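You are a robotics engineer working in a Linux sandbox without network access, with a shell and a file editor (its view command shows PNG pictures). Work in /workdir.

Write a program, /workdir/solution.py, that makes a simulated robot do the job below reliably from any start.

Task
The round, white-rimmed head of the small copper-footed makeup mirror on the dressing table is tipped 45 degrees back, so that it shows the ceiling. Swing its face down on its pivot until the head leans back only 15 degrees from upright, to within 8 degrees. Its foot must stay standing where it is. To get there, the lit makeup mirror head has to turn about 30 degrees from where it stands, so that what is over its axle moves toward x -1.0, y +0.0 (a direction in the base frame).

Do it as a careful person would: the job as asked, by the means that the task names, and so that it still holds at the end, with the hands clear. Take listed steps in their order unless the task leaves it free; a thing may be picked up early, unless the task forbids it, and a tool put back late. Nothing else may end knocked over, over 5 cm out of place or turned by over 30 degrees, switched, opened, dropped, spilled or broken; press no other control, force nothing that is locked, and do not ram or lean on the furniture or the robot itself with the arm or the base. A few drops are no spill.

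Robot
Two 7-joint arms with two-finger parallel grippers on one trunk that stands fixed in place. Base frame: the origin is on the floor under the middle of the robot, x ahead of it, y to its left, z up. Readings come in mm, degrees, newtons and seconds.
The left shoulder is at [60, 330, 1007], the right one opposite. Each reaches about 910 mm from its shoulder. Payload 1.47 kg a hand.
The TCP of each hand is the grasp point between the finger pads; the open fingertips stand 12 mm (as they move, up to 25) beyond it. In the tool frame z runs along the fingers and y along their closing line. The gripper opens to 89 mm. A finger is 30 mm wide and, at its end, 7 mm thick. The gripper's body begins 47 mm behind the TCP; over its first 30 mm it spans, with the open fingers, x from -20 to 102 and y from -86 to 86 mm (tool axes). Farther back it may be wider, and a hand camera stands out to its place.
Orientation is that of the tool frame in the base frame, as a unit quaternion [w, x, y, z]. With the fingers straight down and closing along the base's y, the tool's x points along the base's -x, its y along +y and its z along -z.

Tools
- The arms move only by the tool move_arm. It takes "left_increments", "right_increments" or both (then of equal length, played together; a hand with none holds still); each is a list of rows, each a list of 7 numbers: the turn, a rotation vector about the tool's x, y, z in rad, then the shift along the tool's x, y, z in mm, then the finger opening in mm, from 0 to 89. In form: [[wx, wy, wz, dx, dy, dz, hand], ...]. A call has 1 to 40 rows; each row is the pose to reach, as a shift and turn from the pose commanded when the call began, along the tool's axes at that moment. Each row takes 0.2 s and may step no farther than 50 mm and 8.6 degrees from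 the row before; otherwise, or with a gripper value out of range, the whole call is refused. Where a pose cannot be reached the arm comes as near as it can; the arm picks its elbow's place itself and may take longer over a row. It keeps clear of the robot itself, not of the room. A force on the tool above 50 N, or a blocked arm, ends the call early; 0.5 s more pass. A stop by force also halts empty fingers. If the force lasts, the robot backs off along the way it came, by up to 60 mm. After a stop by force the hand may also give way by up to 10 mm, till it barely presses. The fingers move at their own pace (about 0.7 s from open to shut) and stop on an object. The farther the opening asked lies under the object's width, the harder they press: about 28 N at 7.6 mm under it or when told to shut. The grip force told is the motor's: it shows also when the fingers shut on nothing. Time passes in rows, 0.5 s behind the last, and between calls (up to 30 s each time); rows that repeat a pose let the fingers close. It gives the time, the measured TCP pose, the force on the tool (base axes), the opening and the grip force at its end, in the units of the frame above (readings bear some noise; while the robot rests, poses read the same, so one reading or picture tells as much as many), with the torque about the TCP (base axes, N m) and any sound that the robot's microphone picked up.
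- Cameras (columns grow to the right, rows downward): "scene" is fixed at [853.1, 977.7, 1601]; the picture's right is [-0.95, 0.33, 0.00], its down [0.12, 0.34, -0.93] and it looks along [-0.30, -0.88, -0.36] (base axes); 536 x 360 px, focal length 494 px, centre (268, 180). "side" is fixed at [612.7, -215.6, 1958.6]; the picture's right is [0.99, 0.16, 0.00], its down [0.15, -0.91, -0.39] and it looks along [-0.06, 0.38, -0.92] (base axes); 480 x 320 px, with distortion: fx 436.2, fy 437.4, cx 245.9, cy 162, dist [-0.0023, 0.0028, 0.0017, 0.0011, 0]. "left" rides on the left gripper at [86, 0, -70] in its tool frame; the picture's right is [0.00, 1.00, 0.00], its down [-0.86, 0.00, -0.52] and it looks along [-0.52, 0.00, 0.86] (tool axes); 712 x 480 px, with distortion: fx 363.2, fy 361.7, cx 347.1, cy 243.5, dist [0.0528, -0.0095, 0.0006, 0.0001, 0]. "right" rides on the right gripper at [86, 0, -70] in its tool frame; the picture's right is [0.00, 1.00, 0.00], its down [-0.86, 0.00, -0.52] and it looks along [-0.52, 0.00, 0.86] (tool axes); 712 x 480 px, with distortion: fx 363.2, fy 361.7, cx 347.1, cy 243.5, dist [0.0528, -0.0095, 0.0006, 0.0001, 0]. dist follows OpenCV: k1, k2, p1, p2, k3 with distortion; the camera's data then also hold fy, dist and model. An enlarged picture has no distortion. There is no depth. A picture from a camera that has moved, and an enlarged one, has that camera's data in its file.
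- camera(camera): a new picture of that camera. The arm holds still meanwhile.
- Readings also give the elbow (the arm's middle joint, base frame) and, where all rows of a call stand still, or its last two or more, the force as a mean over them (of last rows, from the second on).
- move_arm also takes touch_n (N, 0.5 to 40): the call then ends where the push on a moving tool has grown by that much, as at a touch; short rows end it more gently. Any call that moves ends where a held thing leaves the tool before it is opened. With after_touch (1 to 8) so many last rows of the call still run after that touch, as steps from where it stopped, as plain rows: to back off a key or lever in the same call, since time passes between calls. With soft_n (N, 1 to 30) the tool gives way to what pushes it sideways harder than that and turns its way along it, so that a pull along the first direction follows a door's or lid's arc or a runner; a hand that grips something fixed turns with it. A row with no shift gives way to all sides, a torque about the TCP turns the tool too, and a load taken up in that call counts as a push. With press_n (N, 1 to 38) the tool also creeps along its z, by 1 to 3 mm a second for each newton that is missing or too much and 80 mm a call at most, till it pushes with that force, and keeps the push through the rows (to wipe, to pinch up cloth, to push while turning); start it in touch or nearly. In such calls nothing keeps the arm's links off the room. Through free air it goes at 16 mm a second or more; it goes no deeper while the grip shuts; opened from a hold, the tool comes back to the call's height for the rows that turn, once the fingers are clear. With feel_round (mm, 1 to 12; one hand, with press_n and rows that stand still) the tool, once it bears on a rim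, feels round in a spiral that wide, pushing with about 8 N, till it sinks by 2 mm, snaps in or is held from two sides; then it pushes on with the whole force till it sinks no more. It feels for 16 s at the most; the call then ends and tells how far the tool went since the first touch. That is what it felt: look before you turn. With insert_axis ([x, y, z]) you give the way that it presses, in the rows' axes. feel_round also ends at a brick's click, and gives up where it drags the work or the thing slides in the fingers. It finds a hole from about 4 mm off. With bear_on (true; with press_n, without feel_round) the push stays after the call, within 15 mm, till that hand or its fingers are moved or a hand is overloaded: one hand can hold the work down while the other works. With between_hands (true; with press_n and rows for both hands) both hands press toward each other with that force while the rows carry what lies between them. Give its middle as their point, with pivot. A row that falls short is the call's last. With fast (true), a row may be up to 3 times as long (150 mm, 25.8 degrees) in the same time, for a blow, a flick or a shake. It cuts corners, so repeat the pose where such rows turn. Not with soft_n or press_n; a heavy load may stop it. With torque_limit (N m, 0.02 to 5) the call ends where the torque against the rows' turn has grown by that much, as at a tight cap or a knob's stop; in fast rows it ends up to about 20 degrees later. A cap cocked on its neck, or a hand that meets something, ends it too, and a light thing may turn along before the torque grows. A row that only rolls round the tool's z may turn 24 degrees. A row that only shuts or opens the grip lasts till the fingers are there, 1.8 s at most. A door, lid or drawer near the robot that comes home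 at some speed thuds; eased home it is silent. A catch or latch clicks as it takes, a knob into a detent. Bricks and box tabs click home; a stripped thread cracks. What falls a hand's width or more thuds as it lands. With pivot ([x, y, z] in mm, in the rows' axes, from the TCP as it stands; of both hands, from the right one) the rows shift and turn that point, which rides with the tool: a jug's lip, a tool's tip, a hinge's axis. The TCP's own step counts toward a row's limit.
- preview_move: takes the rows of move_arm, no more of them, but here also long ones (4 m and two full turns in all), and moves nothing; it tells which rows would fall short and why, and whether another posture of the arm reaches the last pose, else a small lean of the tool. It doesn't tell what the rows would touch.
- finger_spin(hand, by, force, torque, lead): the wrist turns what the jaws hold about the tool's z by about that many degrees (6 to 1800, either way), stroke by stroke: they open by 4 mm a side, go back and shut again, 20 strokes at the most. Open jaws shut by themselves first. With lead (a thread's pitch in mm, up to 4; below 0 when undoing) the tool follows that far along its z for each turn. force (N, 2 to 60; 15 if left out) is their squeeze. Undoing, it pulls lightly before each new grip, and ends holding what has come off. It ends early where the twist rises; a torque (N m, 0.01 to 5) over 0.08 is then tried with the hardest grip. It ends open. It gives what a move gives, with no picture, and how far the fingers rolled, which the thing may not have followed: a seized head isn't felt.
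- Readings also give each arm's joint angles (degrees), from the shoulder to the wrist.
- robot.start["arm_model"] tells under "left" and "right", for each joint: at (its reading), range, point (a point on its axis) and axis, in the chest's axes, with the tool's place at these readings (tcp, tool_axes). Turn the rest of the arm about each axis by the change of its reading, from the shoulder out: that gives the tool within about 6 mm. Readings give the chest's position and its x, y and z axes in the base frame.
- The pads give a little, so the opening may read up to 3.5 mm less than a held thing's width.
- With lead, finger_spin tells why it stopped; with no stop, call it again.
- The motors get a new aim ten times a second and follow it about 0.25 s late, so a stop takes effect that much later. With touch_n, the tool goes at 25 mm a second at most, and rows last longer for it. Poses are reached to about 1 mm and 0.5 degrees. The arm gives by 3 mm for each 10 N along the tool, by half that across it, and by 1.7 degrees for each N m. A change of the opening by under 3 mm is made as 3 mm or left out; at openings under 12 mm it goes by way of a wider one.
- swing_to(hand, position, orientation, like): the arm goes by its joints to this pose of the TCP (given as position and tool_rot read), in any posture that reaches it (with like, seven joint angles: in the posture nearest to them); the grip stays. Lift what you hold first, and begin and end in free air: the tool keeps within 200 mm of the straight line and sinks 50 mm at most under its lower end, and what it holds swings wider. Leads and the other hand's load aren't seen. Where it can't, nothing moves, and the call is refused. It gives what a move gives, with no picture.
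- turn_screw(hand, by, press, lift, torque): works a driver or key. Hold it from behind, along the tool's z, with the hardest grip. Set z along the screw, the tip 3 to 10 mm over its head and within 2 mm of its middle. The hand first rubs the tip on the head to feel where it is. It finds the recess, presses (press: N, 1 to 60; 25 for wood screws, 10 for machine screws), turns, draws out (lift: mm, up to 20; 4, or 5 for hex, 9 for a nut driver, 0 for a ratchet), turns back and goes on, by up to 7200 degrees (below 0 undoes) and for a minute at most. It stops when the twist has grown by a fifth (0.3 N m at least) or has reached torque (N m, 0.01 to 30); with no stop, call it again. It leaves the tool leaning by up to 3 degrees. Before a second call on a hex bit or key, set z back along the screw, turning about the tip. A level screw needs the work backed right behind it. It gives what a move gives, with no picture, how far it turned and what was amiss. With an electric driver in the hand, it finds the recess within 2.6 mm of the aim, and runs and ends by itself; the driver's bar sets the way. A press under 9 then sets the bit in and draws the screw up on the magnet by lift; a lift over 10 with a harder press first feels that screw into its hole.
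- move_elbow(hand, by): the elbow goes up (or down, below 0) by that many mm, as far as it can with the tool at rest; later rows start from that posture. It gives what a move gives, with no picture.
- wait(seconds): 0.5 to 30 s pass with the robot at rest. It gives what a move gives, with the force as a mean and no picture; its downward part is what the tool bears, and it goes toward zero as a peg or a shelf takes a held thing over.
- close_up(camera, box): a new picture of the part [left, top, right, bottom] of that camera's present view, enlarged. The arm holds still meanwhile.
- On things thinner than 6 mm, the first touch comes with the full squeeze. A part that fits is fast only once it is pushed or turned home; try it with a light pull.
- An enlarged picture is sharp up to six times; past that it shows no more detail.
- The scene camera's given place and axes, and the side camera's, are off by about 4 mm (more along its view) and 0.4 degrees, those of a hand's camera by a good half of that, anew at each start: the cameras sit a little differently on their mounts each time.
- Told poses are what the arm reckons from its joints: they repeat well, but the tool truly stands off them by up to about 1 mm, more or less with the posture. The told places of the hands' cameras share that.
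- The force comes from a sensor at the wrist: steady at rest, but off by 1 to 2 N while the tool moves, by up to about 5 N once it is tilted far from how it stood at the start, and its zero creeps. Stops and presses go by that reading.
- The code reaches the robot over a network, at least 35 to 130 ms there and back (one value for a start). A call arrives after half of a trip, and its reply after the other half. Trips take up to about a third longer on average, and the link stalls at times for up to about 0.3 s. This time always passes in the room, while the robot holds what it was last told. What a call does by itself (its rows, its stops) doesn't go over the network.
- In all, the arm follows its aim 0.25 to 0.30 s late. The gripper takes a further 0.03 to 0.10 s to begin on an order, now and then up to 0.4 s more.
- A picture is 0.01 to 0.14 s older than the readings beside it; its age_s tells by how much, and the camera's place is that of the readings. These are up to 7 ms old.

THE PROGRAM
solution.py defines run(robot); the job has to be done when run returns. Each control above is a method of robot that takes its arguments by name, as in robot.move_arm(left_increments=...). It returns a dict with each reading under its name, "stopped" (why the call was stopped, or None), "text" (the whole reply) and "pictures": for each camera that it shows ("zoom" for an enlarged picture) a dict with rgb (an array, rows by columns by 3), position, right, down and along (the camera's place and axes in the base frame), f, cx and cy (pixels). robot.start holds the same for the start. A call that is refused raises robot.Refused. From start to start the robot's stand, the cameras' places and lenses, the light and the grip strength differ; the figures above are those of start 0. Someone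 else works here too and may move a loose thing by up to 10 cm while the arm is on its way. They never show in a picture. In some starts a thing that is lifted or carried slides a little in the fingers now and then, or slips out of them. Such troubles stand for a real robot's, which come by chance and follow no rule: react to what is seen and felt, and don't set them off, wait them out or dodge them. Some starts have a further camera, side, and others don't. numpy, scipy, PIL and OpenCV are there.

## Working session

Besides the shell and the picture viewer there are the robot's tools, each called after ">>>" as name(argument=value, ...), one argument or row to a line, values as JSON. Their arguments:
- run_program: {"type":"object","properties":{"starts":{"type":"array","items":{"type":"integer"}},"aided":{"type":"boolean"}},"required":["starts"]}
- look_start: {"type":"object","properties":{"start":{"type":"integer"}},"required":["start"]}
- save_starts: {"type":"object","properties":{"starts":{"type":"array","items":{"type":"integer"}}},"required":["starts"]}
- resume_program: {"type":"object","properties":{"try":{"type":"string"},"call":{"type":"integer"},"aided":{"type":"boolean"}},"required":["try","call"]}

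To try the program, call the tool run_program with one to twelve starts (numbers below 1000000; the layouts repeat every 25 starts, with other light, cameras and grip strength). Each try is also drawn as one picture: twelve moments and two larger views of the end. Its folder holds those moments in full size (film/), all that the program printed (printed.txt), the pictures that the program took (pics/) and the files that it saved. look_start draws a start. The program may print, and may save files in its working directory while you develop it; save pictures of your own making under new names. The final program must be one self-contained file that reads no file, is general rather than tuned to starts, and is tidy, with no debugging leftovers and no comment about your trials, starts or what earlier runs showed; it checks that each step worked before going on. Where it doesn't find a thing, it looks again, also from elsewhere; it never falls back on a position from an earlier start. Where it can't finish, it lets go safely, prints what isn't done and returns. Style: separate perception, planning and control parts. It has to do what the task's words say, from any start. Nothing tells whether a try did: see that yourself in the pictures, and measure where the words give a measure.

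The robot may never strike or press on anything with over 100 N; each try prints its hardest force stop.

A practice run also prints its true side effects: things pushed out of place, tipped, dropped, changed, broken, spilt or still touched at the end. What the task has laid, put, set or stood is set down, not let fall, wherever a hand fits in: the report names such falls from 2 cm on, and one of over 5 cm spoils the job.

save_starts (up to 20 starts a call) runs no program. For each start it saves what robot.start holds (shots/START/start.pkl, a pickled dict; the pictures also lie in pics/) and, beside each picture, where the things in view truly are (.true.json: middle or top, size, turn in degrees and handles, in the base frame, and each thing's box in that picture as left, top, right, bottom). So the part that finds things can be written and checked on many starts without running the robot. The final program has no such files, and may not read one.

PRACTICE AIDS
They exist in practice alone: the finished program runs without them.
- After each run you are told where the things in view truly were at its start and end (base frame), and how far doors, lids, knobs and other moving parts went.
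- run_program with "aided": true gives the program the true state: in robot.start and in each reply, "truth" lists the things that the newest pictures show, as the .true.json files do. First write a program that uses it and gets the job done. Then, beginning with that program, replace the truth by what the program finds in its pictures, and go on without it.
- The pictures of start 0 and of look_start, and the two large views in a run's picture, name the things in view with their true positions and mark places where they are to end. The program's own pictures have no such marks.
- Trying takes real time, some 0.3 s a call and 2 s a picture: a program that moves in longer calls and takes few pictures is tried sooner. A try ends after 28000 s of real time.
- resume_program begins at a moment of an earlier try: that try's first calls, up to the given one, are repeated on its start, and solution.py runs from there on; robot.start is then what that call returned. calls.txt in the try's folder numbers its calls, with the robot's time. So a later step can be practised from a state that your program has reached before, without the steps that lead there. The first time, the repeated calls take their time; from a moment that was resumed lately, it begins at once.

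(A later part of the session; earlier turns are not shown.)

View /workdir/pics/m.png

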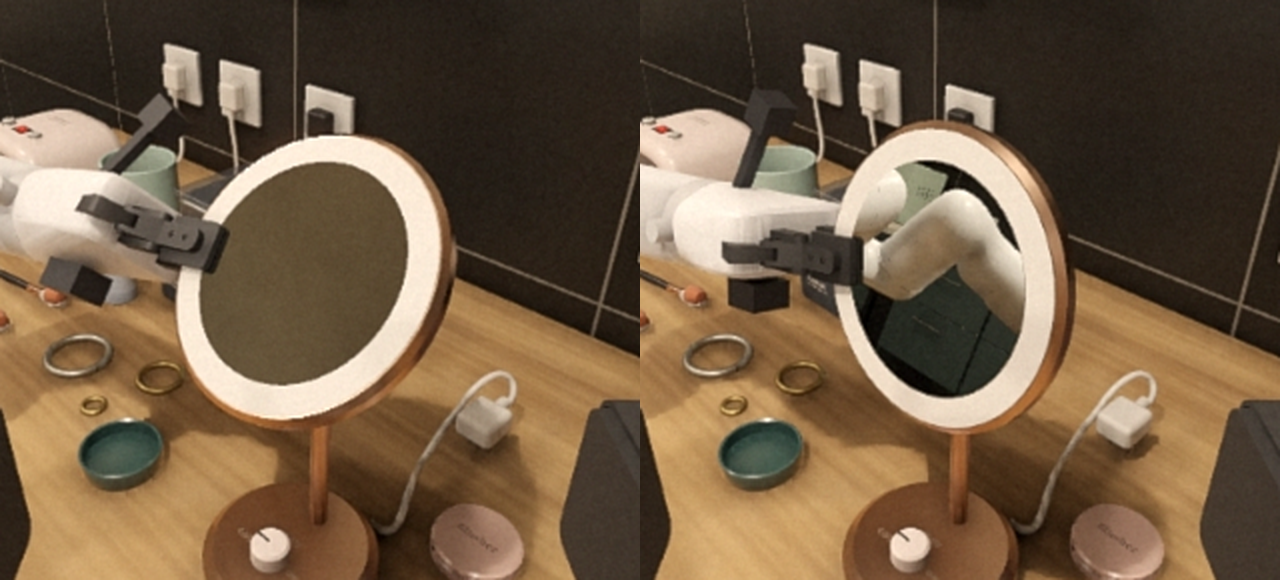

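```bash
cd /workdir/dev; cat > main.py <<'EOF'
"""Swing the head of the makeup mirror down until it leans back 15 degrees.

The white ring on the mirror's face gives the head's pose. One hand pinches the
rim at its side and turns it about the axle, while the other hand's camera
watches the head and the foot.

Units are mm, degrees and newtons; places are in the robot's base frame.
"""
from dataclasses import dataclass, replace

import cv2
import numpy as np
from scipy.ndimage import gaussian_filter1d, map_coordinates
from scipy.optimize import least_squares
from scipy.spatial.transform import Rotation

# ------------------------------------------------------------ task and mirror

START_LEAN = 45.0
GOAL_LEAN = 15.0
ALLOWED_LEAN_ERROR = 8.0

RING_OUTER = 87.1       # radii of the white ring
RING_INNER = 69.7
HEAD_RADIUS = 91.0
HEAD_THICKNESS = 16.6
AXLE_DEPTH = 16.4       # the axle lies this far behind the ring's face
AXLE_DROP = 5.0         # and this far under the ring's centre
STEM_LENGTH = 222.0     # from the axle down to the top of the foot
FOOT_RADIUS = 60.0

UP = np.array([0.0, 0.0, 1.0])


class Setback(Exception):
    """A step did not work out; a new attempt may."""


class DeadEnd(Exception):
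    """Going on would do harm."""


def unit(vectors):
    return vectors / np.linalg.norm(vectors, axis=-1, keepdims=True)


@dataclass(frozen=True)
class Head:
    """The mirror's head. At heading 0 it faces -x; at lean 0 it is upright."""
    centre: np.ndarray
    heading: float
    lean: float

    @property
    def axle(self):
        heading = np.radians(self.heading)
        return np.array([-np.sin(heading), np.cos(heading), 0.0])

    @property
    def front(self):
        return np.cross(UP, self.axle)

    @property
    def normal(self):
        lean = np.radians(self.lean)
        return np.cos(lean) * self.front + np.sin(lean) * UP

    @property
    def up(self):
        return np.cross(self.axle, self.normal)

    @property
    def pivot(self):
        return self.centre - AXLE_DEPTH * self.normal - AXLE_DROP * self.up

    @property
    def foot(self):
        return self.pivot - STEM_LENGTH * UP

    def circle(self, radius, angles):
        """Points on the face, on a circle round its centre."""
        spokes = np.outer(np.cos(angles), self.axle) + np.outer(np.sin(angles), self.up)
        return self.centre + np.reshape(radius, (-1, 1)) * spokes

    def matches(self, other, distance, angle):
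        return (np.linalg.norm(self.centre - other.centre) < distance
                and self.normal @ other.normal > np.cos(np.radians(angle)))


# ----------------------------------------------------------------- perception

RING_ANGLES = np.linspace(0, 2 * np.pi, 90, endpoint=False)
EDGE_NOISE_PX = 0.7
MIN_SUPPORT = 0.6
# How far a camera may sit off its told pose, per axis: mm, degrees.
MOUNT_SPREAD = {"scene": (3.0, 0.3), "side": (3.0, 0.3), "left": (1.6, 0.17), "right": (1.6, 0.17)}


class View:
    """A picture, reduced to its whiteness, and the camera that took it."""

    def __init__(self, camera, picture):
        self.camera = camera
        self.white = picture["rgb"].min(axis=2).astype(np.float32)
        self.position = np.array(picture["position"], float)
        self.axes = np.array([picture[name] for name in ("right", "down", "along")], float)
        self.focal = np.array([picture["f"], picture.get("fy", picture["f"])], float)
        self.middle = np.array([picture["cx"], picture["cy"]], float) - 0.5
        self.dist = np.array(picture.get("dist", np.zeros(5)), float)

    def project(self, points, mount=(0.0,) * 6):
        """Pixels of the points; mount is a small shift and turn of the camera."""
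        local = (np.atleast_2d(points) - self.position) @ self.axes.T
        local = local + mount[:3] + np.cross(np.radians(mount[3:]), local)
        x, y = (local[:, :2] / np.maximum(local[:, 2:], 1.0)).T
        k1, k2, p1, p2, k3 = self.dist
        r2 = x * x + y * y
        gain = 1 + r2 * (k1 + r2 * (k2 + r2 * k3))
        bent = np.c_[x * gain + 2 * p1 * x * y + p2 * (r2 + 2 * x * x),
                     y * gain + p1 * (r2 + 2 * y * y) + 2 * p2 * x * y]
        return bent * self.focal + self.middle

    def rays(self, pixels):
        flat = (pixels - self.middle) / self.focal
        flat = cv2.undistortPoints(flat[:, None, :], np.eye(3), self.dist)[:, 0]
        return unit(np.c_[flat, np.ones(len(flat))] @ self.axes)

    def sample(self, pixels):
        """Whiteness at the pixels; NaN outside the picture."""
        return map_coordinates(self.white, [pixels[..., 1], pixels[..., 0]], order=1, cval=np.nan)

    def pixels_per_mm(self, point):
        return self.focal[0] / np.linalg.norm(point - self.position)


@dataclass(frozen=True)
class Edges:
    """Points on the ring's outer and inner edge, as found in one view."""
    view: View
    radii: np.ndarray
    angles: np.ndarray
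    pixels: np.ndarray
    normals: np.ndarray

    def misfit(self, head, mount=(0.0,) * 6):
        expected = self.view.project(head.circle(self.radii, self.angles), mount)
        return np.sum((expected - self.pixels) * self.normals, axis=1)


@dataclass(frozen=True)
class Sighting:
    """The head according to one view; support is the share of edge that fits."""
    head: Head
    edges: Edges
    support: float

    @property
    def view(self):
        return self.edges.view


def bright_ellipses(view):
    """Ellipses through the contours of bright regions, and through parts of them."""
    smooth = cv2.GaussianBlur(view.white, (0, 0), 0.7)
    for level in np.linspace(0.35, 0.9, 6) * np.percentile(smooth, 99.8):
        mask = (smooth > level).astype(np.uint8)
        for contour in cv2.findContours(mask, cv2.RETR_LIST, cv2.CHAIN_APPROX_NONE)[0]:
            points = contour[:, 0].astype(np.float32)
            count = len(points)
            if count < 70:
                continue
            arcs = [np.roll(points, -eighth * count // 8, axis=0)[:max(50, count // parts)]
                    for parts in (2, 4) for eighth in range(8)]
            for arc in [points] + arcs:
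                ellipse = cv2.fitEllipse(arc)
                minor, major = sorted(ellipse[1])
                if 25 < major < 600 and minor > 0.2 * major:
                    yield ellipse


def ellipse_points(ellipse, scale):
    middle, size, angle = ellipse
    cos, sin = np.cos(np.radians(angle)), np.sin(np.radians(angle))
    spokes = 0.5 * np.c_[np.cos(RING_ANGLES), np.sin(RING_ANGLES)] * size
    return middle + np.multiply.outer(scale, spokes @ [[cos, sin], [-sin, cos]])


def band_score(view, ellipse, scale):
    """How well the scaled ellipse bounds an even band that is darker on both sides."""
    inner = RING_INNER / RING_OUTER
    scales = scale * np.array([inner - 0.1, (inner + 1) / 2, 1.08])
    inside, band, outside = view.sample(ellipse_points(ellipse, scales))
    level = np.median(np.nan_to_num(band))
    even = np.abs(band - level) < 0.15 * level
    return np.mean([even & (inside < 0.8 * level), even & (outside < 0.8 * level)])


def ring_outlines(view, most=4):
    """The likeliest outer outlines of the white ring, best first."""
    scored = [(band_score(view, ellipse, scale), ellipse, scale)
              for ellipse in bright_ellipses(view) for scale in (1.0, RING_OUTER / RING_INNER)]
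    outlines = []
    for score, ellipse, scale in sorted(scored, key=lambda item: -item[0]):
        if score < 0.45 or len(outlines) == most:
            break
        outline = ellipse_points(ellipse, scale)
        if all(np.linalg.norm(outline.mean(axis=0) - other.mean(axis=0)) > 4 for other in outlines):
            outlines.append(outline)
    return outlines


def head_from_outline(view, outline, expected_normal):
    """Of the two ring poses that give this outline, the one nearer the expected normal."""
    rays = view.rays(outline)
    x, y, z = rays.T
    terms = np.c_[x * x, y * y, z * z, 2 * x * y, 2 * x * z, 2 * y * z]
    xx, yy, zz, xy, xz, yz = np.linalg.svd(terms)[2][-1]
    cone = np.array([[xx, xy, xz], [xy, yy, yz], [xz, yz, zz]])
    (low, mid, high), axes = np.linalg.eigh(cone * -np.sign(np.linalg.det(cone)))
    if not low < 0 < mid:
        return None
    ahead = np.copysign(np.sqrt((mid - low) / (high - low)), axes[:, 0] @ rays[0]) * axes[:, 0]
    aside = np.copysign(np.sqrt((high - mid) / (high - low)), -axes[:, 2] @ expected_normal) * axes[:, 2]
    centre = view.position + RING_OUTER / np.sqrt(-low * high) * (high * ahead + low * aside)
    back = ahead + aside
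    return Head(centre, np.degrees(np.arctan2(back[1], back[0])),
                np.degrees(np.arctan2(-back[2], np.hypot(back[0], back[1]))))


def find_edges(view, head, reach_mm):
    """Search across both edges of the supposed ring for where its white ends."""
    angles = np.tile(RING_ANGLES, 2)
    radii = np.repeat([RING_OUTER, RING_INNER], len(RING_ANGLES))
    pixels = view.project(head.circle(radii, angles))
    band = view.project(head.circle((RING_OUTER + RING_INNER) / 2, angles))
    tangents = unit(view.project(head.circle(radii, angles + 0.01)) - pixels)
    normals = np.c_[tangents[:, 1], -tangents[:, 0]]
    normals *= np.sign(np.sum(normals * (pixels - band), axis=1))[:, None]

    step = 0.2
    reach = max(2.5, reach_mm * view.pixels_per_mm(head.centre))
    offsets = np.arange(-reach, reach, step)
    profiles = view.sample(pixels[:, None] + offsets[:, None] * normals[:, None])
    drop = -gaussian_filter1d(np.nan_to_num(profiles), 0.7 / step, order=1, mode="nearest") / step
    best = drop.argmax(axis=1)
    level = np.median(np.nan_to_num(view.sample(band)))
    clear = ((drop.max(axis=1) > 0.05 * level) & (profiles.max(axis=1) > 0.8 * level)
             & (best > 0) & (best < len(offsets) - 1))
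    pixels = pixels + offsets[best][:, None] * normals
    return Edges(view, radii[clear], angles[clear], pixels[clear], normals[clear])


def fit_head(view, head):
    """Refine a guess on the ring's edges; the last unknown is the ring's glare in pixels."""
    for reach_mm in (8.0, 5.0, 3.0):
        edges = find_edges(view, head, reach_mm)
        if len(edges.angles) < len(RING_ANGLES):
            return None
        fit = least_squares(lambda x: edges.misfit(Head(x[:3], x[3], x[4])) + x[5],
                            np.r_[head.centre, head.heading, head.lean, 0.0],
                            loss="cauchy", f_scale=EDGE_NOISE_PX)
        head = Head(fit.x[:3], fit.x[3], fit.x[4])
    support = np.sum(np.abs(fit.fun) < 1.0) / (2 * len(RING_ANGLES))
    if support < MIN_SUPPORT or abs(head.heading) > 60 or not -15 < head.lean < 60:
        return None
    return Sighting(head, edges, support)


def sight_head(view, expected=None):
    """Find the head anywhere in a view, or return None."""
    normal = (expected or Head(np.zeros(3), 0.0, START_LEAN)).normal
    guesses = [head_from_outline(view, outline, normal) for outline in ring_outlines(view)]
    sightings = [fit_head(view, guess) for guess in guesses + [expected] if guess]
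    return max(filter(None, sightings), key=lambda sighting: sighting.support, default=None)


def agreeing_sightings(views, expected=None):
    """The best supported group of sightings that tell of the same pose."""
    sightings = list(filter(None, (sight_head(view, expected) for view in views)))
    groups = [[other for other in sightings if other.head.matches(one.head, 25.0, 3.0)]
              for one in sightings]
    return max(groups, key=lambda group: sum(sighting.support for sighting in group), default=[])


def fuse(sightings):
    """One pose for all views, letting each camera sit a little off on its mount."""
    def misfit(x):
        head, parts = Head(x[:3], x[3], x[4]), []
        for sighting, own in zip(sightings, x[5:].reshape(-1, 7)):
            mount, glare = own[:6], own[6]
            error = (sighting.edges.misfit(head, mount) + glare) / EDGE_NOISE_PX
            parts.append(0.4 * np.sign(error) * np.sqrt(np.log1p(error ** 2)))
            parts.append(mount / np.repeat(MOUNT_SPREAD[sighting.view.camera], 3))
        return np.concatenate(parts)

    mean = np.mean([np.r_[s.head.centre, s.head.heading, s.head.lean] for s in sightings], axis=0)
    x = least_squares(misfit, np.r_[mean, np.zeros(7 * len(sightings))], max_nfev=60).x
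    return Head(x[:3], x[3], x[4])


def foot_shift(before, after, head):
    """How far the foot moved between two views from one place; None if it isn't seen."""
    scale = before.pixels_per_mm(head.foot)
    size = int(1.3 * FOOT_RADIUS * scale)
    margin = int(FOOT_RADIUS * scale)

    def detail(view, width):
        patch = cv2.getRectSubPix(view.white, (width, width), tuple(view.project(head.foot)[0]))
        patch = np.log(patch + 10.0)
        return cv2.GaussianBlur(patch, (0, 0), 0.8) - cv2.GaussianBlur(patch, (0, 0), 3.0)

    likeness = cv2.matchTemplate(detail(after, size + 2 * margin), detail(before, size), cv2.TM_CCOEFF_NORMED)
    _, best, _, place = cv2.minMaxLoc(likeness)
    return np.linalg.norm(np.subtract(place, margin)) / scale if best > 0.4 else None


# ------------------------------------------------------------------- planning

SIDE = {"left": 1.0, "right": -1.0}
OTHER = {"left": "right", "right": "left"}
# A hand's camera in its tool frame: its place, and its right, down and along.
CAMERA_PLACE = np.array([86.0, 0.0, -70.0])
CAMERA_AXES = np.array([[0.0, 1.0, 0.0], [-0.856, 0.0, -0.517], [-0.517, 0.0, 0.856]])

LOOKOUT_DISTANCES = (420.0, 480.0, 370.0)
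FINGER_RISES = (12.0, 16.0, 20.0, 6.0)
ENTRY_DISTANCE = 50.0


@dataclass(frozen=True)
class Pose:
    position: np.ndarray
    rotation: Rotation

    def backed(self, distance):
        return Pose(self.position - self.rotation.apply([0.0, 0.0, distance]), self.rotation)

    def turned(self, head, angle):
        """Carried round the head's axle, adding the angle to the head's lean."""
        turn = Rotation.from_rotvec(np.radians(angle) * head.axle)
        return Pose(head.pivot + turn.apply(self.position - head.pivot), turn * self.rotation)

    def toward(self, other, share):
        turn = Rotation.from_rotvec(share * (self.rotation.inv() * other.rotation).as_rotvec())
        return Pose(self.position + share * (other.position - self.position), self.rotation * turn)

    def distance(self, other):
        return np.linalg.norm(other.position - self.position)

    def angle(self, other):
        return np.degrees((self.rotation.inv() * other.rotation).magnitude())


def camera_pose(place, along):
    """The tool pose that has its camera upright at a place, looking along a direction."""
    right = unit(np.cross(along, UP))
    rotation = Rotation.from_matrix(np.c_[right, np.cross(along, right), along] @ CAMERA_AXES)
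    return Pose(place - rotation.apply(CAMERA_PLACE), rotation)


def search_poses(hand):
    """Views of the room ahead, from high up and close to the robot."""
    place = np.array([380.0, 300.0 * SIDE[hand], 1380.0])
    return [camera_pose(place, unit(np.array([1.0, inward * -SIDE[hand], -0.6])))
            for inward in (0.7, 0.0, -0.7)]


def lookout_poses(head, hand):
    """Slanting views of face and foot, from the hand's own side and clear of the mirror."""
    outward = unit(head.front + SIDE[hand] * head.axle + 0.8 * UP)
    return [camera_pose(head.centre + distance * outward, -outward) for distance in LOOKOUT_DISTANCES]


def hands_by_nearness(head):
    return ("left", "right") if head.centre[1] >= 0 else ("right", "left")


def rim_grips(head, hand):
    """Pinches of face and back at the side of the rim, with the hand's camera on top.

    The fingers lie nearly along the axle, so that turning the head is a roll of
    the wrist. Letting them rise more brings the wrist nearer, but also lower.
    """
    closing = SIDE[hand] * head.normal
    middle = head.centre - HEAD_THICKNESS / 2 * head.normal
    for rise in np.radians(FINGER_RISES):
        fingers = np.sin(rise) * head.up - np.cos(rise) * SIDE[hand] * head.axle
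        rotation = Rotation.from_matrix(np.c_[np.cross(closing, fingers), closing, fingers])
        yield Pose(middle - HEAD_RADIUS * fingers, rotation)


def line(start, end, step_mm, step_degrees=6.0):
    count = int(max(start.distance(end) / step_mm, start.angle(end) / step_degrees)) + 1
    return [start.toward(end, (k + 1) / count) for k in range(count)]


def arc(start, head, angle, step_degrees):
    count = int(abs(angle) / step_degrees) + 1
    return [start.turned(head, angle * (k + 1) / count) for k in range(count)]


def whole_route(grip, head):
    """The poses that a hand passes to get in, turn the head and get out."""
    turn = arc(grip, head, GOAL_LEAN - head.lean, 8.0)
    return [grip.backed(ENTRY_DISTANCE), grip, *turn, turn[-1].backed(ENTRY_DISTANCE)]


# -------------------------------------------------------------------- control

OPEN_GAP = 89.0         # keeps the fingers out of the hand camera's view
ENTRY_GAP = 60.0
LOOSE_GAP = 24.0
GRIP_GAP = 10.0
TOUCH_FORCE = 5.0
TURN_FORCE = 18.0
TURN_TORQUE = 1.2
TURN_STAGES = (3.0, 7.0, 10.0, 10.0, 5.0, 5.0)
AIMED_LEAN_ERROR = 3.0
MAX_FOOT_SHIFT = 9.0
ATTEMPTS = 5


class Rig:
    """The robot's arms and cameras, with its latest readings."""

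    def __init__(self, robot):
        self.robot = robot
        self.reading = robot.start
        self.fixed_cameras = [name for name in ("scene", "side") if name in robot.start["pictures"]]

    def start_views(self):
        return [View(name, picture) for name, picture in self.robot.start["pictures"].items()]

    def view(self, camera):
        return View(camera, self.robot.camera(camera=camera)["pictures"][camera])

    def pose(self, hand):
        w, x, y, z = self.reading[f"{hand}_tool_rot"]
        return Pose(np.array(self.reading[f"{hand}_position"], float), Rotation.from_quat([x, y, z, w]))

    def holds_rim(self, hand):
        return (abs(self.reading[f"{hand}_finger_gap"] - HEAD_THICKNESS) < 4.0
                and self.reading[f"{hand}_gripper_force"] > 3.0)

    def increments(self, hand, poses, gaps):
        start = self.pose(hand)
        to_tool = start.rotation.inv()
        rows = [np.r_[(to_tool * pose.rotation).as_rotvec(), to_tool.apply(pose.position - start.position), gap]
                for pose, gap in zip(poses, np.broadcast_to(gaps, len(poses)))]
        return {f"{hand}_increments": [row.tolist() for row in rows]}

    def can_reach(self, hand, poses):
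        reply = self.robot.preview_move(**self.increments(hand, poses, ENTRY_GAP))
        return "fall short" not in reply["text"]

    def follow(self, hand, poses, gaps, **guards):
        """Move through the poses and tell whether the hand got to the last one."""
        self.reading = self.robot.move_arm(**self.increments(hand, poses, gaps), **guards)
        reached = self.pose(hand)
        return not self.reading["stopped"] and reached.distance(poses[-1]) < 5.0 and reached.angle(poses[-1]) < 3.0

    def travel(self, hand, pose, gap):
        return self.follow(hand, line(self.pose(hand), pose, 25.0), gap)

    def creep(self, hand, pose, gap):
        return self.follow(hand, line(self.pose(hand), pose, 10.0), gap, touch_n=TOUCH_FORCE)

    def set_fingers(self, hand, *gaps):
        """Go through the openings in turn, and dwell at the last."""
        gaps += gaps[-1:] * 3
        self.follow(hand, [self.pose(hand)] * len(gaps), gaps)

    def swing(self, hand, pose):
        """Go through free air to a pose and tell whether the hand got there."""
        x, y, z, w = pose.rotation.as_quat().tolist()
        try:
            self.reading = self.robot.swing_to(hand=hand, position=pose.position.tolist(), orientation=[w, x, y, z],
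                                               like=self.reading[f"{hand}_joint angles"])
        except self.robot.Refused:
            return False
        if self.reading["stopped"]:
            raise DeadEnd(f"the {hand} arm met something: {self.reading['stopped']}")
        return self.pose(hand).distance(pose) < 10.0


class Watch:
    """Follows head and foot through a hand camera that stays where it is."""

    def __init__(self, rig, sighting, lean):
        self.rig = rig
        self.first = self.latest = sighting
        self.lean_offset = lean - sighting.head.lean

    def look(self):
        for _ in range(2):
            sighting = sight_head(self.rig.view(self.first.view.camera), self.latest.head)
            if sighting:
                self.latest = sighting
                return
        raise Setback("the mirror is out of sight")

    def confirm_unmoved(self):
        self.look()
        if not self.latest.head.matches(self.first.head, 3.0, 1.5):
            raise Setback("the mirror has moved since it was measured")

    def lean(self):
        return self.latest.head.lean + self.lean_offset

    def foot_stays(self):
        shift = foot_shift(self.first.view, self.latest.view, self.first.head)
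        return shift is not None and shift < MAX_FOOT_SHIFT


class Job:
    """The steps of the task."""

    def __init__(self, robot):
        self.rig = Rig(robot)
        self.head = None
        self.sightings = {}
        self.gripped_at = None

    def search_views(self, first_time):
        if first_time:
            yield self.rig.start_views()
        yield [self.rig.view(camera) for camera in self.rig.fixed_cameras + list(SIDE)]
        for poses in zip(*map(search_poses, SIDE)):
            for hand, pose in zip(SIDE, poses):
                if self.rig.swing(hand, pose):
                    yield [self.rig.view(hand)]

    def search(self):
        """Find the mirror without knowing where it is."""
        for views in self.search_views(first_time=self.rig.reading is self.rig.robot.start):
            sightings = agreeing_sightings(views)
            if sightings:
                return fuse(sightings)
        raise Setback("no camera shows the mirror")

    def go_to_lookouts(self):
        for hand in hands_by_nearness(self.head):
            poses = lookout_poses(self.head, hand)
            if all(self.rig.pose(hand).distance(pose) > 40.0 for pose in poses):
                if not any(self.rig.swing(hand, pose) for pose in poses):
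                    raise Setback(f"the {hand} hand finds no place to look from")

    def measure(self):
        """Measure the head with all cameras, both hands standing clear of it."""
        if self.head is None:
            self.head = self.search()
        self.go_to_lookouts()
        cameras = list(reversed(hands_by_nearness(self.head))) + self.rig.fixed_cameras
        sightings = agreeing_sightings([self.rig.view(camera) for camera in cameras], self.head)
        self.sightings = {sighting.view.camera: sighting for sighting in sightings}
        self.head = fuse(sightings) if sightings else None
        if len(sightings) < 2:
            raise Setback("too few cameras agree on the mirror's pose")

    def lean_error(self):
        return abs(self.head.lean - GOAL_LEAN)

    def choose_grip(self):
        for hand in hands_by_nearness(self.head):
            if OTHER[hand] in self.sightings:
                for grip in rim_grips(self.head, hand):
                    if self.rig.can_reach(hand, whole_route(grip, self.head)):
                        return hand, grip
        raise Setback("no hand reaches the rim while the other sees it")

    def tilt(self):
        """Take the rim and turn it; whatever happens, let go and stand clear again."""
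        hand, grip = self.choose_grip()
        watch = Watch(self.rig, self.sightings[OTHER[hand]], self.head.lean)
        lookout = self.rig.pose(hand)
        entry = grip.backed(ENTRY_DISTANCE)
        try:
            for waypoint in (lookout.toward(entry, 0.5), entry):
                if not self.rig.travel(hand, waypoint, ENTRY_GAP):
                    raise Setback("the hand did not get beside the rim")
                watch.confirm_unmoved()
            try:
                self.take_rim(hand, grip, watch)
                self.turn_head(hand, watch)
            finally:
                self.leave_rim(hand)
        finally:
            self.return_to(hand, lookout)

    def take_rim(self, hand, grip, watch):
        if not self.rig.creep(hand, grip, ENTRY_GAP):
            raise Setback("the fingers did not get round the rim")
        watch.confirm_unmoved()
        self.gripped_at = self.gripped_at or self.head
        self.rig.set_fingers(hand, LOOSE_GAP, GRIP_GAP)
        if not self.rig.holds_rim(hand):
            raise Setback("the fingers did not close on the rim")

    def turn_head(self, hand, watch):
        """Turn in stages, seeing after each that the head follows and the foot stays."""
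        for stage in TURN_STAGES:
            lean, start = watch.lean(), self.rig.pose(hand)
            angle = float(np.clip(GOAL_LEAN - lean, -stage, stage))
            if abs(angle) < 1.0:
                return
            turned = self.rig.follow(hand, arc(start, self.head, angle, 2.0), GRIP_GAP,
                                     touch_n=TURN_FORCE, torque_limit=TURN_TORQUE)
            if not self.rig.holds_rim(hand):
                raise Setback("the rim slipped out of the fingers")
            watch.look()
            if not (turned and watch.foot_stays()):
                self.rig.follow(hand, line(self.rig.pose(hand), start, 2.0, 2.0), GRIP_GAP)
                raise Setback("the foot was not seen to stay put" if turned else "the head resists the turn")
            if abs(watch.lean() - lean - angle) > 4.0:
                raise Setback("the head does not follow the fingers")

    def leave_rim(self, hand):
        self.rig.set_fingers(hand, LOOSE_GAP, ENTRY_GAP)
        if not self.rig.creep(hand, self.rig.pose(hand).backed(ENTRY_DISTANCE), ENTRY_GAP):
            raise DeadEnd("the open hand did not come clear of the rim")

    def return_to(self, hand, lookout):
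        if not self.rig.travel(hand, lookout, OPEN_GAP):
            raise DeadEnd("the hand did not get back to its lookout")

    def report(self):
        if self.head is None:
            print("Not done: the mirror was not found.")
            return
        shift = np.linalg.norm(self.head.pivot - (self.gripped_at or self.head).pivot)
        done = self.lean_error() < ALLOWED_LEAN_ERROR and shift < 2 * MAX_FOOT_SHIFT
        print(f"{'Done' if done else 'Not done'}: the head was last seen leaning back {self.head.lean:.1f} degrees"
              f" (asked: {GOAL_LEAN:.0f}), with its stand {shift:.0f} mm from where it stood.")


def run(robot):
    job = Job(robot)
    for attempts_left in range(ATTEMPTS, -1, -1):
        try:
            job.measure()
            if job.lean_error() < AIMED_LEAN_ERROR or not attempts_left:
                break
            job.tilt()
        except (Setback, robot.Refused) as trouble:
            print(f"Setback: {trouble}.")
        except DeadEnd as trouble:
            print(f"Stopped: {trouble}.")
            break
    job.report()
EOF
cat > log_tail.py <<'EOF'


# ---- development logger (not part of the final program)
_run = run
def run(robot):
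    import time
    np.set_printoptions(precision=1, suppress=True, linewidth=200)
    log = open("log.txt", "w"); brief = {"F": 0., "M": 0., "foot": [], "Mz": []}
    f0 = Rig.follow
    def follow(self, hand, poses, gaps, **g):
        before = self.reading
        ok = f0(self, hand, poses, gaps, **g); r = self.reading; R = self.pose(hand).rotation.inv()
        F = R.apply(r[hand+"_force"]); M = R.apply(r[hand+"_moment"])
        print(hand, r["time_s"], ok, r["stopped"], len(poses), g, "F", F, "M", M*100, "gap", r[hand+"_finger_gap"], r[hand+"_gripper_force"],
              "err", round(self.pose(hand).distance(poses[-1]),1), round(self.pose(hand).angle(poses[-1]),1), "elbow", r[hand+"_elbow"], r[hand+"_joint angles"], file=log, flush=True)
        if g.get("touch_n") == TOUCH_FORCE and "F0" not in brief: brief["F0"], brief["M0"] = F, M; brief["gap"]=[]
        if "torque_limit" in g:
            brief["F"] = max(brief["F"], np.linalg.norm(F-brief["F0"])); brief["Mz"].append(round(float((M-brief["M0"])[2]),2)); brief["gap"]=(r[hand+"_finger_gap"], r[hand+"_gripper_force"])
        return ok
    Rig.follow = follow
    fs = globals()["foot_shift"]
    def foot_shift(*a):
        s = fs(*a); brief["foot"].append(None if s is None else round(float(s),1)); return s
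    globals()["foot_shift"] = foot_shift
    m0 = Job.measure
    def measure(self):
        m0(self); h = self.head
        print("measured", h.pivot, round(h.heading,1), round(h.lean,1), {k: round(float(s.support),2) for k, s in self.sightings.items()})
    Job.measure = measure
    t = time.process_time()
    _run(robot)
    print("maxF", round(brief["F"],1), "Mz", brief["Mz"], "foot", brief["foot"], "gap", brief.get("gap"), "cpu", round(time.process_time()-t,1))
EOF
cat main.py log_tail.py > ../solution.py; python3 -m pyflakes main.py 2>&1 | head
```

```text
python3.13: No module named pyflakes
```

>>> run_program(
  starts=[3,4,5],
)

```text
start 3: the program ran to its end; ended at 40 s after 29 calls; force stops 0; side effects: none; picture: runs/008_start3/film.png
truly, at the start (base frame, mm): lit makeup mirror head middle [760.0, 110.0, 1114.0], turned to 45.0 degrees (shut -5.0, open 45.0)
truly, at the end (base frame, mm): lit makeup mirror head middle [756.0, 110.0, 1112.0], turned to 14.8 degrees (shut -5.0, open 45.0); ring dish middle [720.0, 290.0, 869.0], turned -90.0 degrees; hot roller middle [770.0, -150.0, 893.0], turned -90.0 degrees; gold ring middle [740.0, 370.0, 863.0], turned -90.0 degrees; white swatch tile middle [760.0, -80.0, 864.0], turned -94.0 degrees; hot roller middle [790.0, -210.0, 893.0], turned -90.0 degrees; lit makeup mirror dimmer middle [730.0, 111.0, 896.0], turned to 0.0 degrees (shut 0.0, open 180.0)
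truly, parts that move: lit makeup mirror head turns from -5 (shut) to 45 (open) degrees: 45 at the start, 14.8 to 45 on the way, 14.8 at the end; lit makeup mirror dimmer turns from 0 (shut) to 180 (open) degrees: 0 at the start, 0 to 0 on the way, 0 at the end; ultrasonic bath lid turns from 0 (shut) to 105 (open) degrees: -0 at the start, -0 to -0 on the way, -0 at the end; blusher compact lid turns from 0 (shut) to 125 (open) degrees: -0 at the start, -0 to -0 on the way, -0 at the end
measured [ 763.2  108.2 1106.8] -0.2 44.7 {'right': 1.0, 'left': 0.99, 'scene': 0.99, 'side': 1.0}
measured [ 765.1  108.3 1105.9] -0.4 14.6 {'right': 1.0, 'left': 0.99, 'scene': 0.95}
Done: the head was last seen leaning back 14.6 degrees (asked: 15), with its stand 2 mm from where it stood.
maxF 2.2 Mz [-0.12, -0.09, -0.11, -0.12] foot [0.0, 0.0, 0.0, 0.0] gap (16.0, 17.8) cpu 13.5

start 4: the program ran to its end; ended at 42 s after 29 calls; force stops 0; side effects: none; picture: runs/008_start4/film.png
truly, at the start (base frame, mm): lit makeup mirror head middle [760.0, 10.0, 1114.0], turned to 45.0 degrees (shut -5.0, open 45.0)
truly, at the end (base frame, mm): lit makeup mirror head middle [755.0, 11.0, 1112.0], turned to 15.3 degrees (shut -5.0, open 45.0); ring dish middle [720.0, 190.0, 869.0], turned -90.0 degrees; hot roller middle [770.0, -250.0, 893.0], turned -90.0 degrees; gold ring middle [740.0, 270.0, 863.0], turned -90.0 degrees; white swatch tile middle [760.0, -180.0, 864.0], turned -94.0 degrees; hot roller middle [790.0, -310.0, 893.0], turned -90.0 degrees; lit makeup mirror dimmer middle [730.0, 11.0, 896.0], turned to 0.0 degrees (shut 0.0, open 180.0)
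truly, parts that move: lit makeup mirror head turns from -5 (shut) to 45 (open) degrees: 45 at the start, 15.3 to 45 on the way, 15.3 at the end; lit makeup mirror dimmer turns from 0 (shut) to 180 (open) degrees: 0 at the start, 0 to 0 on the way, 0 at the end; ultrasonic bath lid turns from 0 (shut) to 105 (open) degrees: -0 at the start, -0 to -0 on the way, -0 at the end; blusher compact lid turns from 0 (shut) to 125 (open) degrees: -0 at the start, -0 to -0 on the way, -0 at the end
measured [ 761.5   12.1 1105.1] 0.3 44.8 {'right': 0.99, 'left': 0.99, 'scene': 1.0, 'side': 0.99}
measured [ 762.6   12.9 1104.5] 0.7 15.2 {'right': 0.99, 'left': 0.98, 'scene': 0.98, 'side': 0.96}
Done: the head was last seen leaning back 15.2 degrees (asked: 15), with its stand 2 mm from where it stood.
maxF 1.7 Mz [-0.18, -0.15, -0.15, -0.14] foot [0.0, 0.0, 0.0, 0.0] gap (16.0, 22.3) cpu 13.7

start 5: the program ran to its end; ended at 44 s after 29 calls; force stops 0; side effects: none; picture: runs/008_start5/film.png
truly, at the start (base frame, mm): lit makeup mirror head middle [760.0, 60.0, 1114.0], turned to 45.0 degrees (shut -5.0, open 45.0)
truly, at the end (base frame, mm): lit makeup mirror head middle [756.0, 60.0, 1112.0], turned to 15.0 degrees (shut -5.0, open 45.0); ring dish middle [720.0, 240.0, 869.0], turned -90.0 degrees; hot roller middle [770.0, -200.0, 893.0], turned -90.0 degrees; gold ring middle [740.0, 320.0, 863.0], turned -90.0 degrees; white swatch tile middle [760.0, -130.0, 864.0], turned -94.0 degrees; hot roller middle [790.0, -260.0, 893.0], turned -90.0 degrees; lit makeup mirror dimmer middle [730.0, 60.0, 896.0], turned to 0.0 degrees (shut 0.0, open 180.0)
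truly, parts that move: lit makeup mirror head turns from -5 (shut) to 45 (open) degrees: 45 at the start, 15 to 45 on the way, 15 at the end; lit makeup mirror dimmer turns from 0 (shut) to 180 (open) degrees: 0 at the start, 0 to 0 on the way, 0 at the end; ultrasonic bath start key slides from 0 (shut) to 3 (open) mm: -0 at the start, -0 to -0 on the way, -0 at the end; ultrasonic bath lid turns from 0 (shut) to 105 (open) degrees: -0 at the start, -0 to -0 on the way, -0 at the end; blusher compact lid turns from 0 (shut) to 125 (open) degrees: -0 at the start, -0 to -0 on the way, -0 at the end
measured [ 762.5   59.9 1107.2] 0.1 44.5 {'right': 0.99, 'left': 0.99, 'scene': 0.99, 'side': 1.0}
measured [ 764.3   60.3 1106.5] 0.1 14.7 {'right': 1.0, 'left': 0.98, 'side': 0.96}
Done: the head was last seen leaning back 14.7 degrees (asked: 15), with its stand 2 mm from where it stood.
maxF 2.8 Mz [-0.15, -0.12, -0.15, -0.1] foot [0.0, 0.0, 0.0, 0.0] gap (15.9, 23.1) cpu 13.4
```

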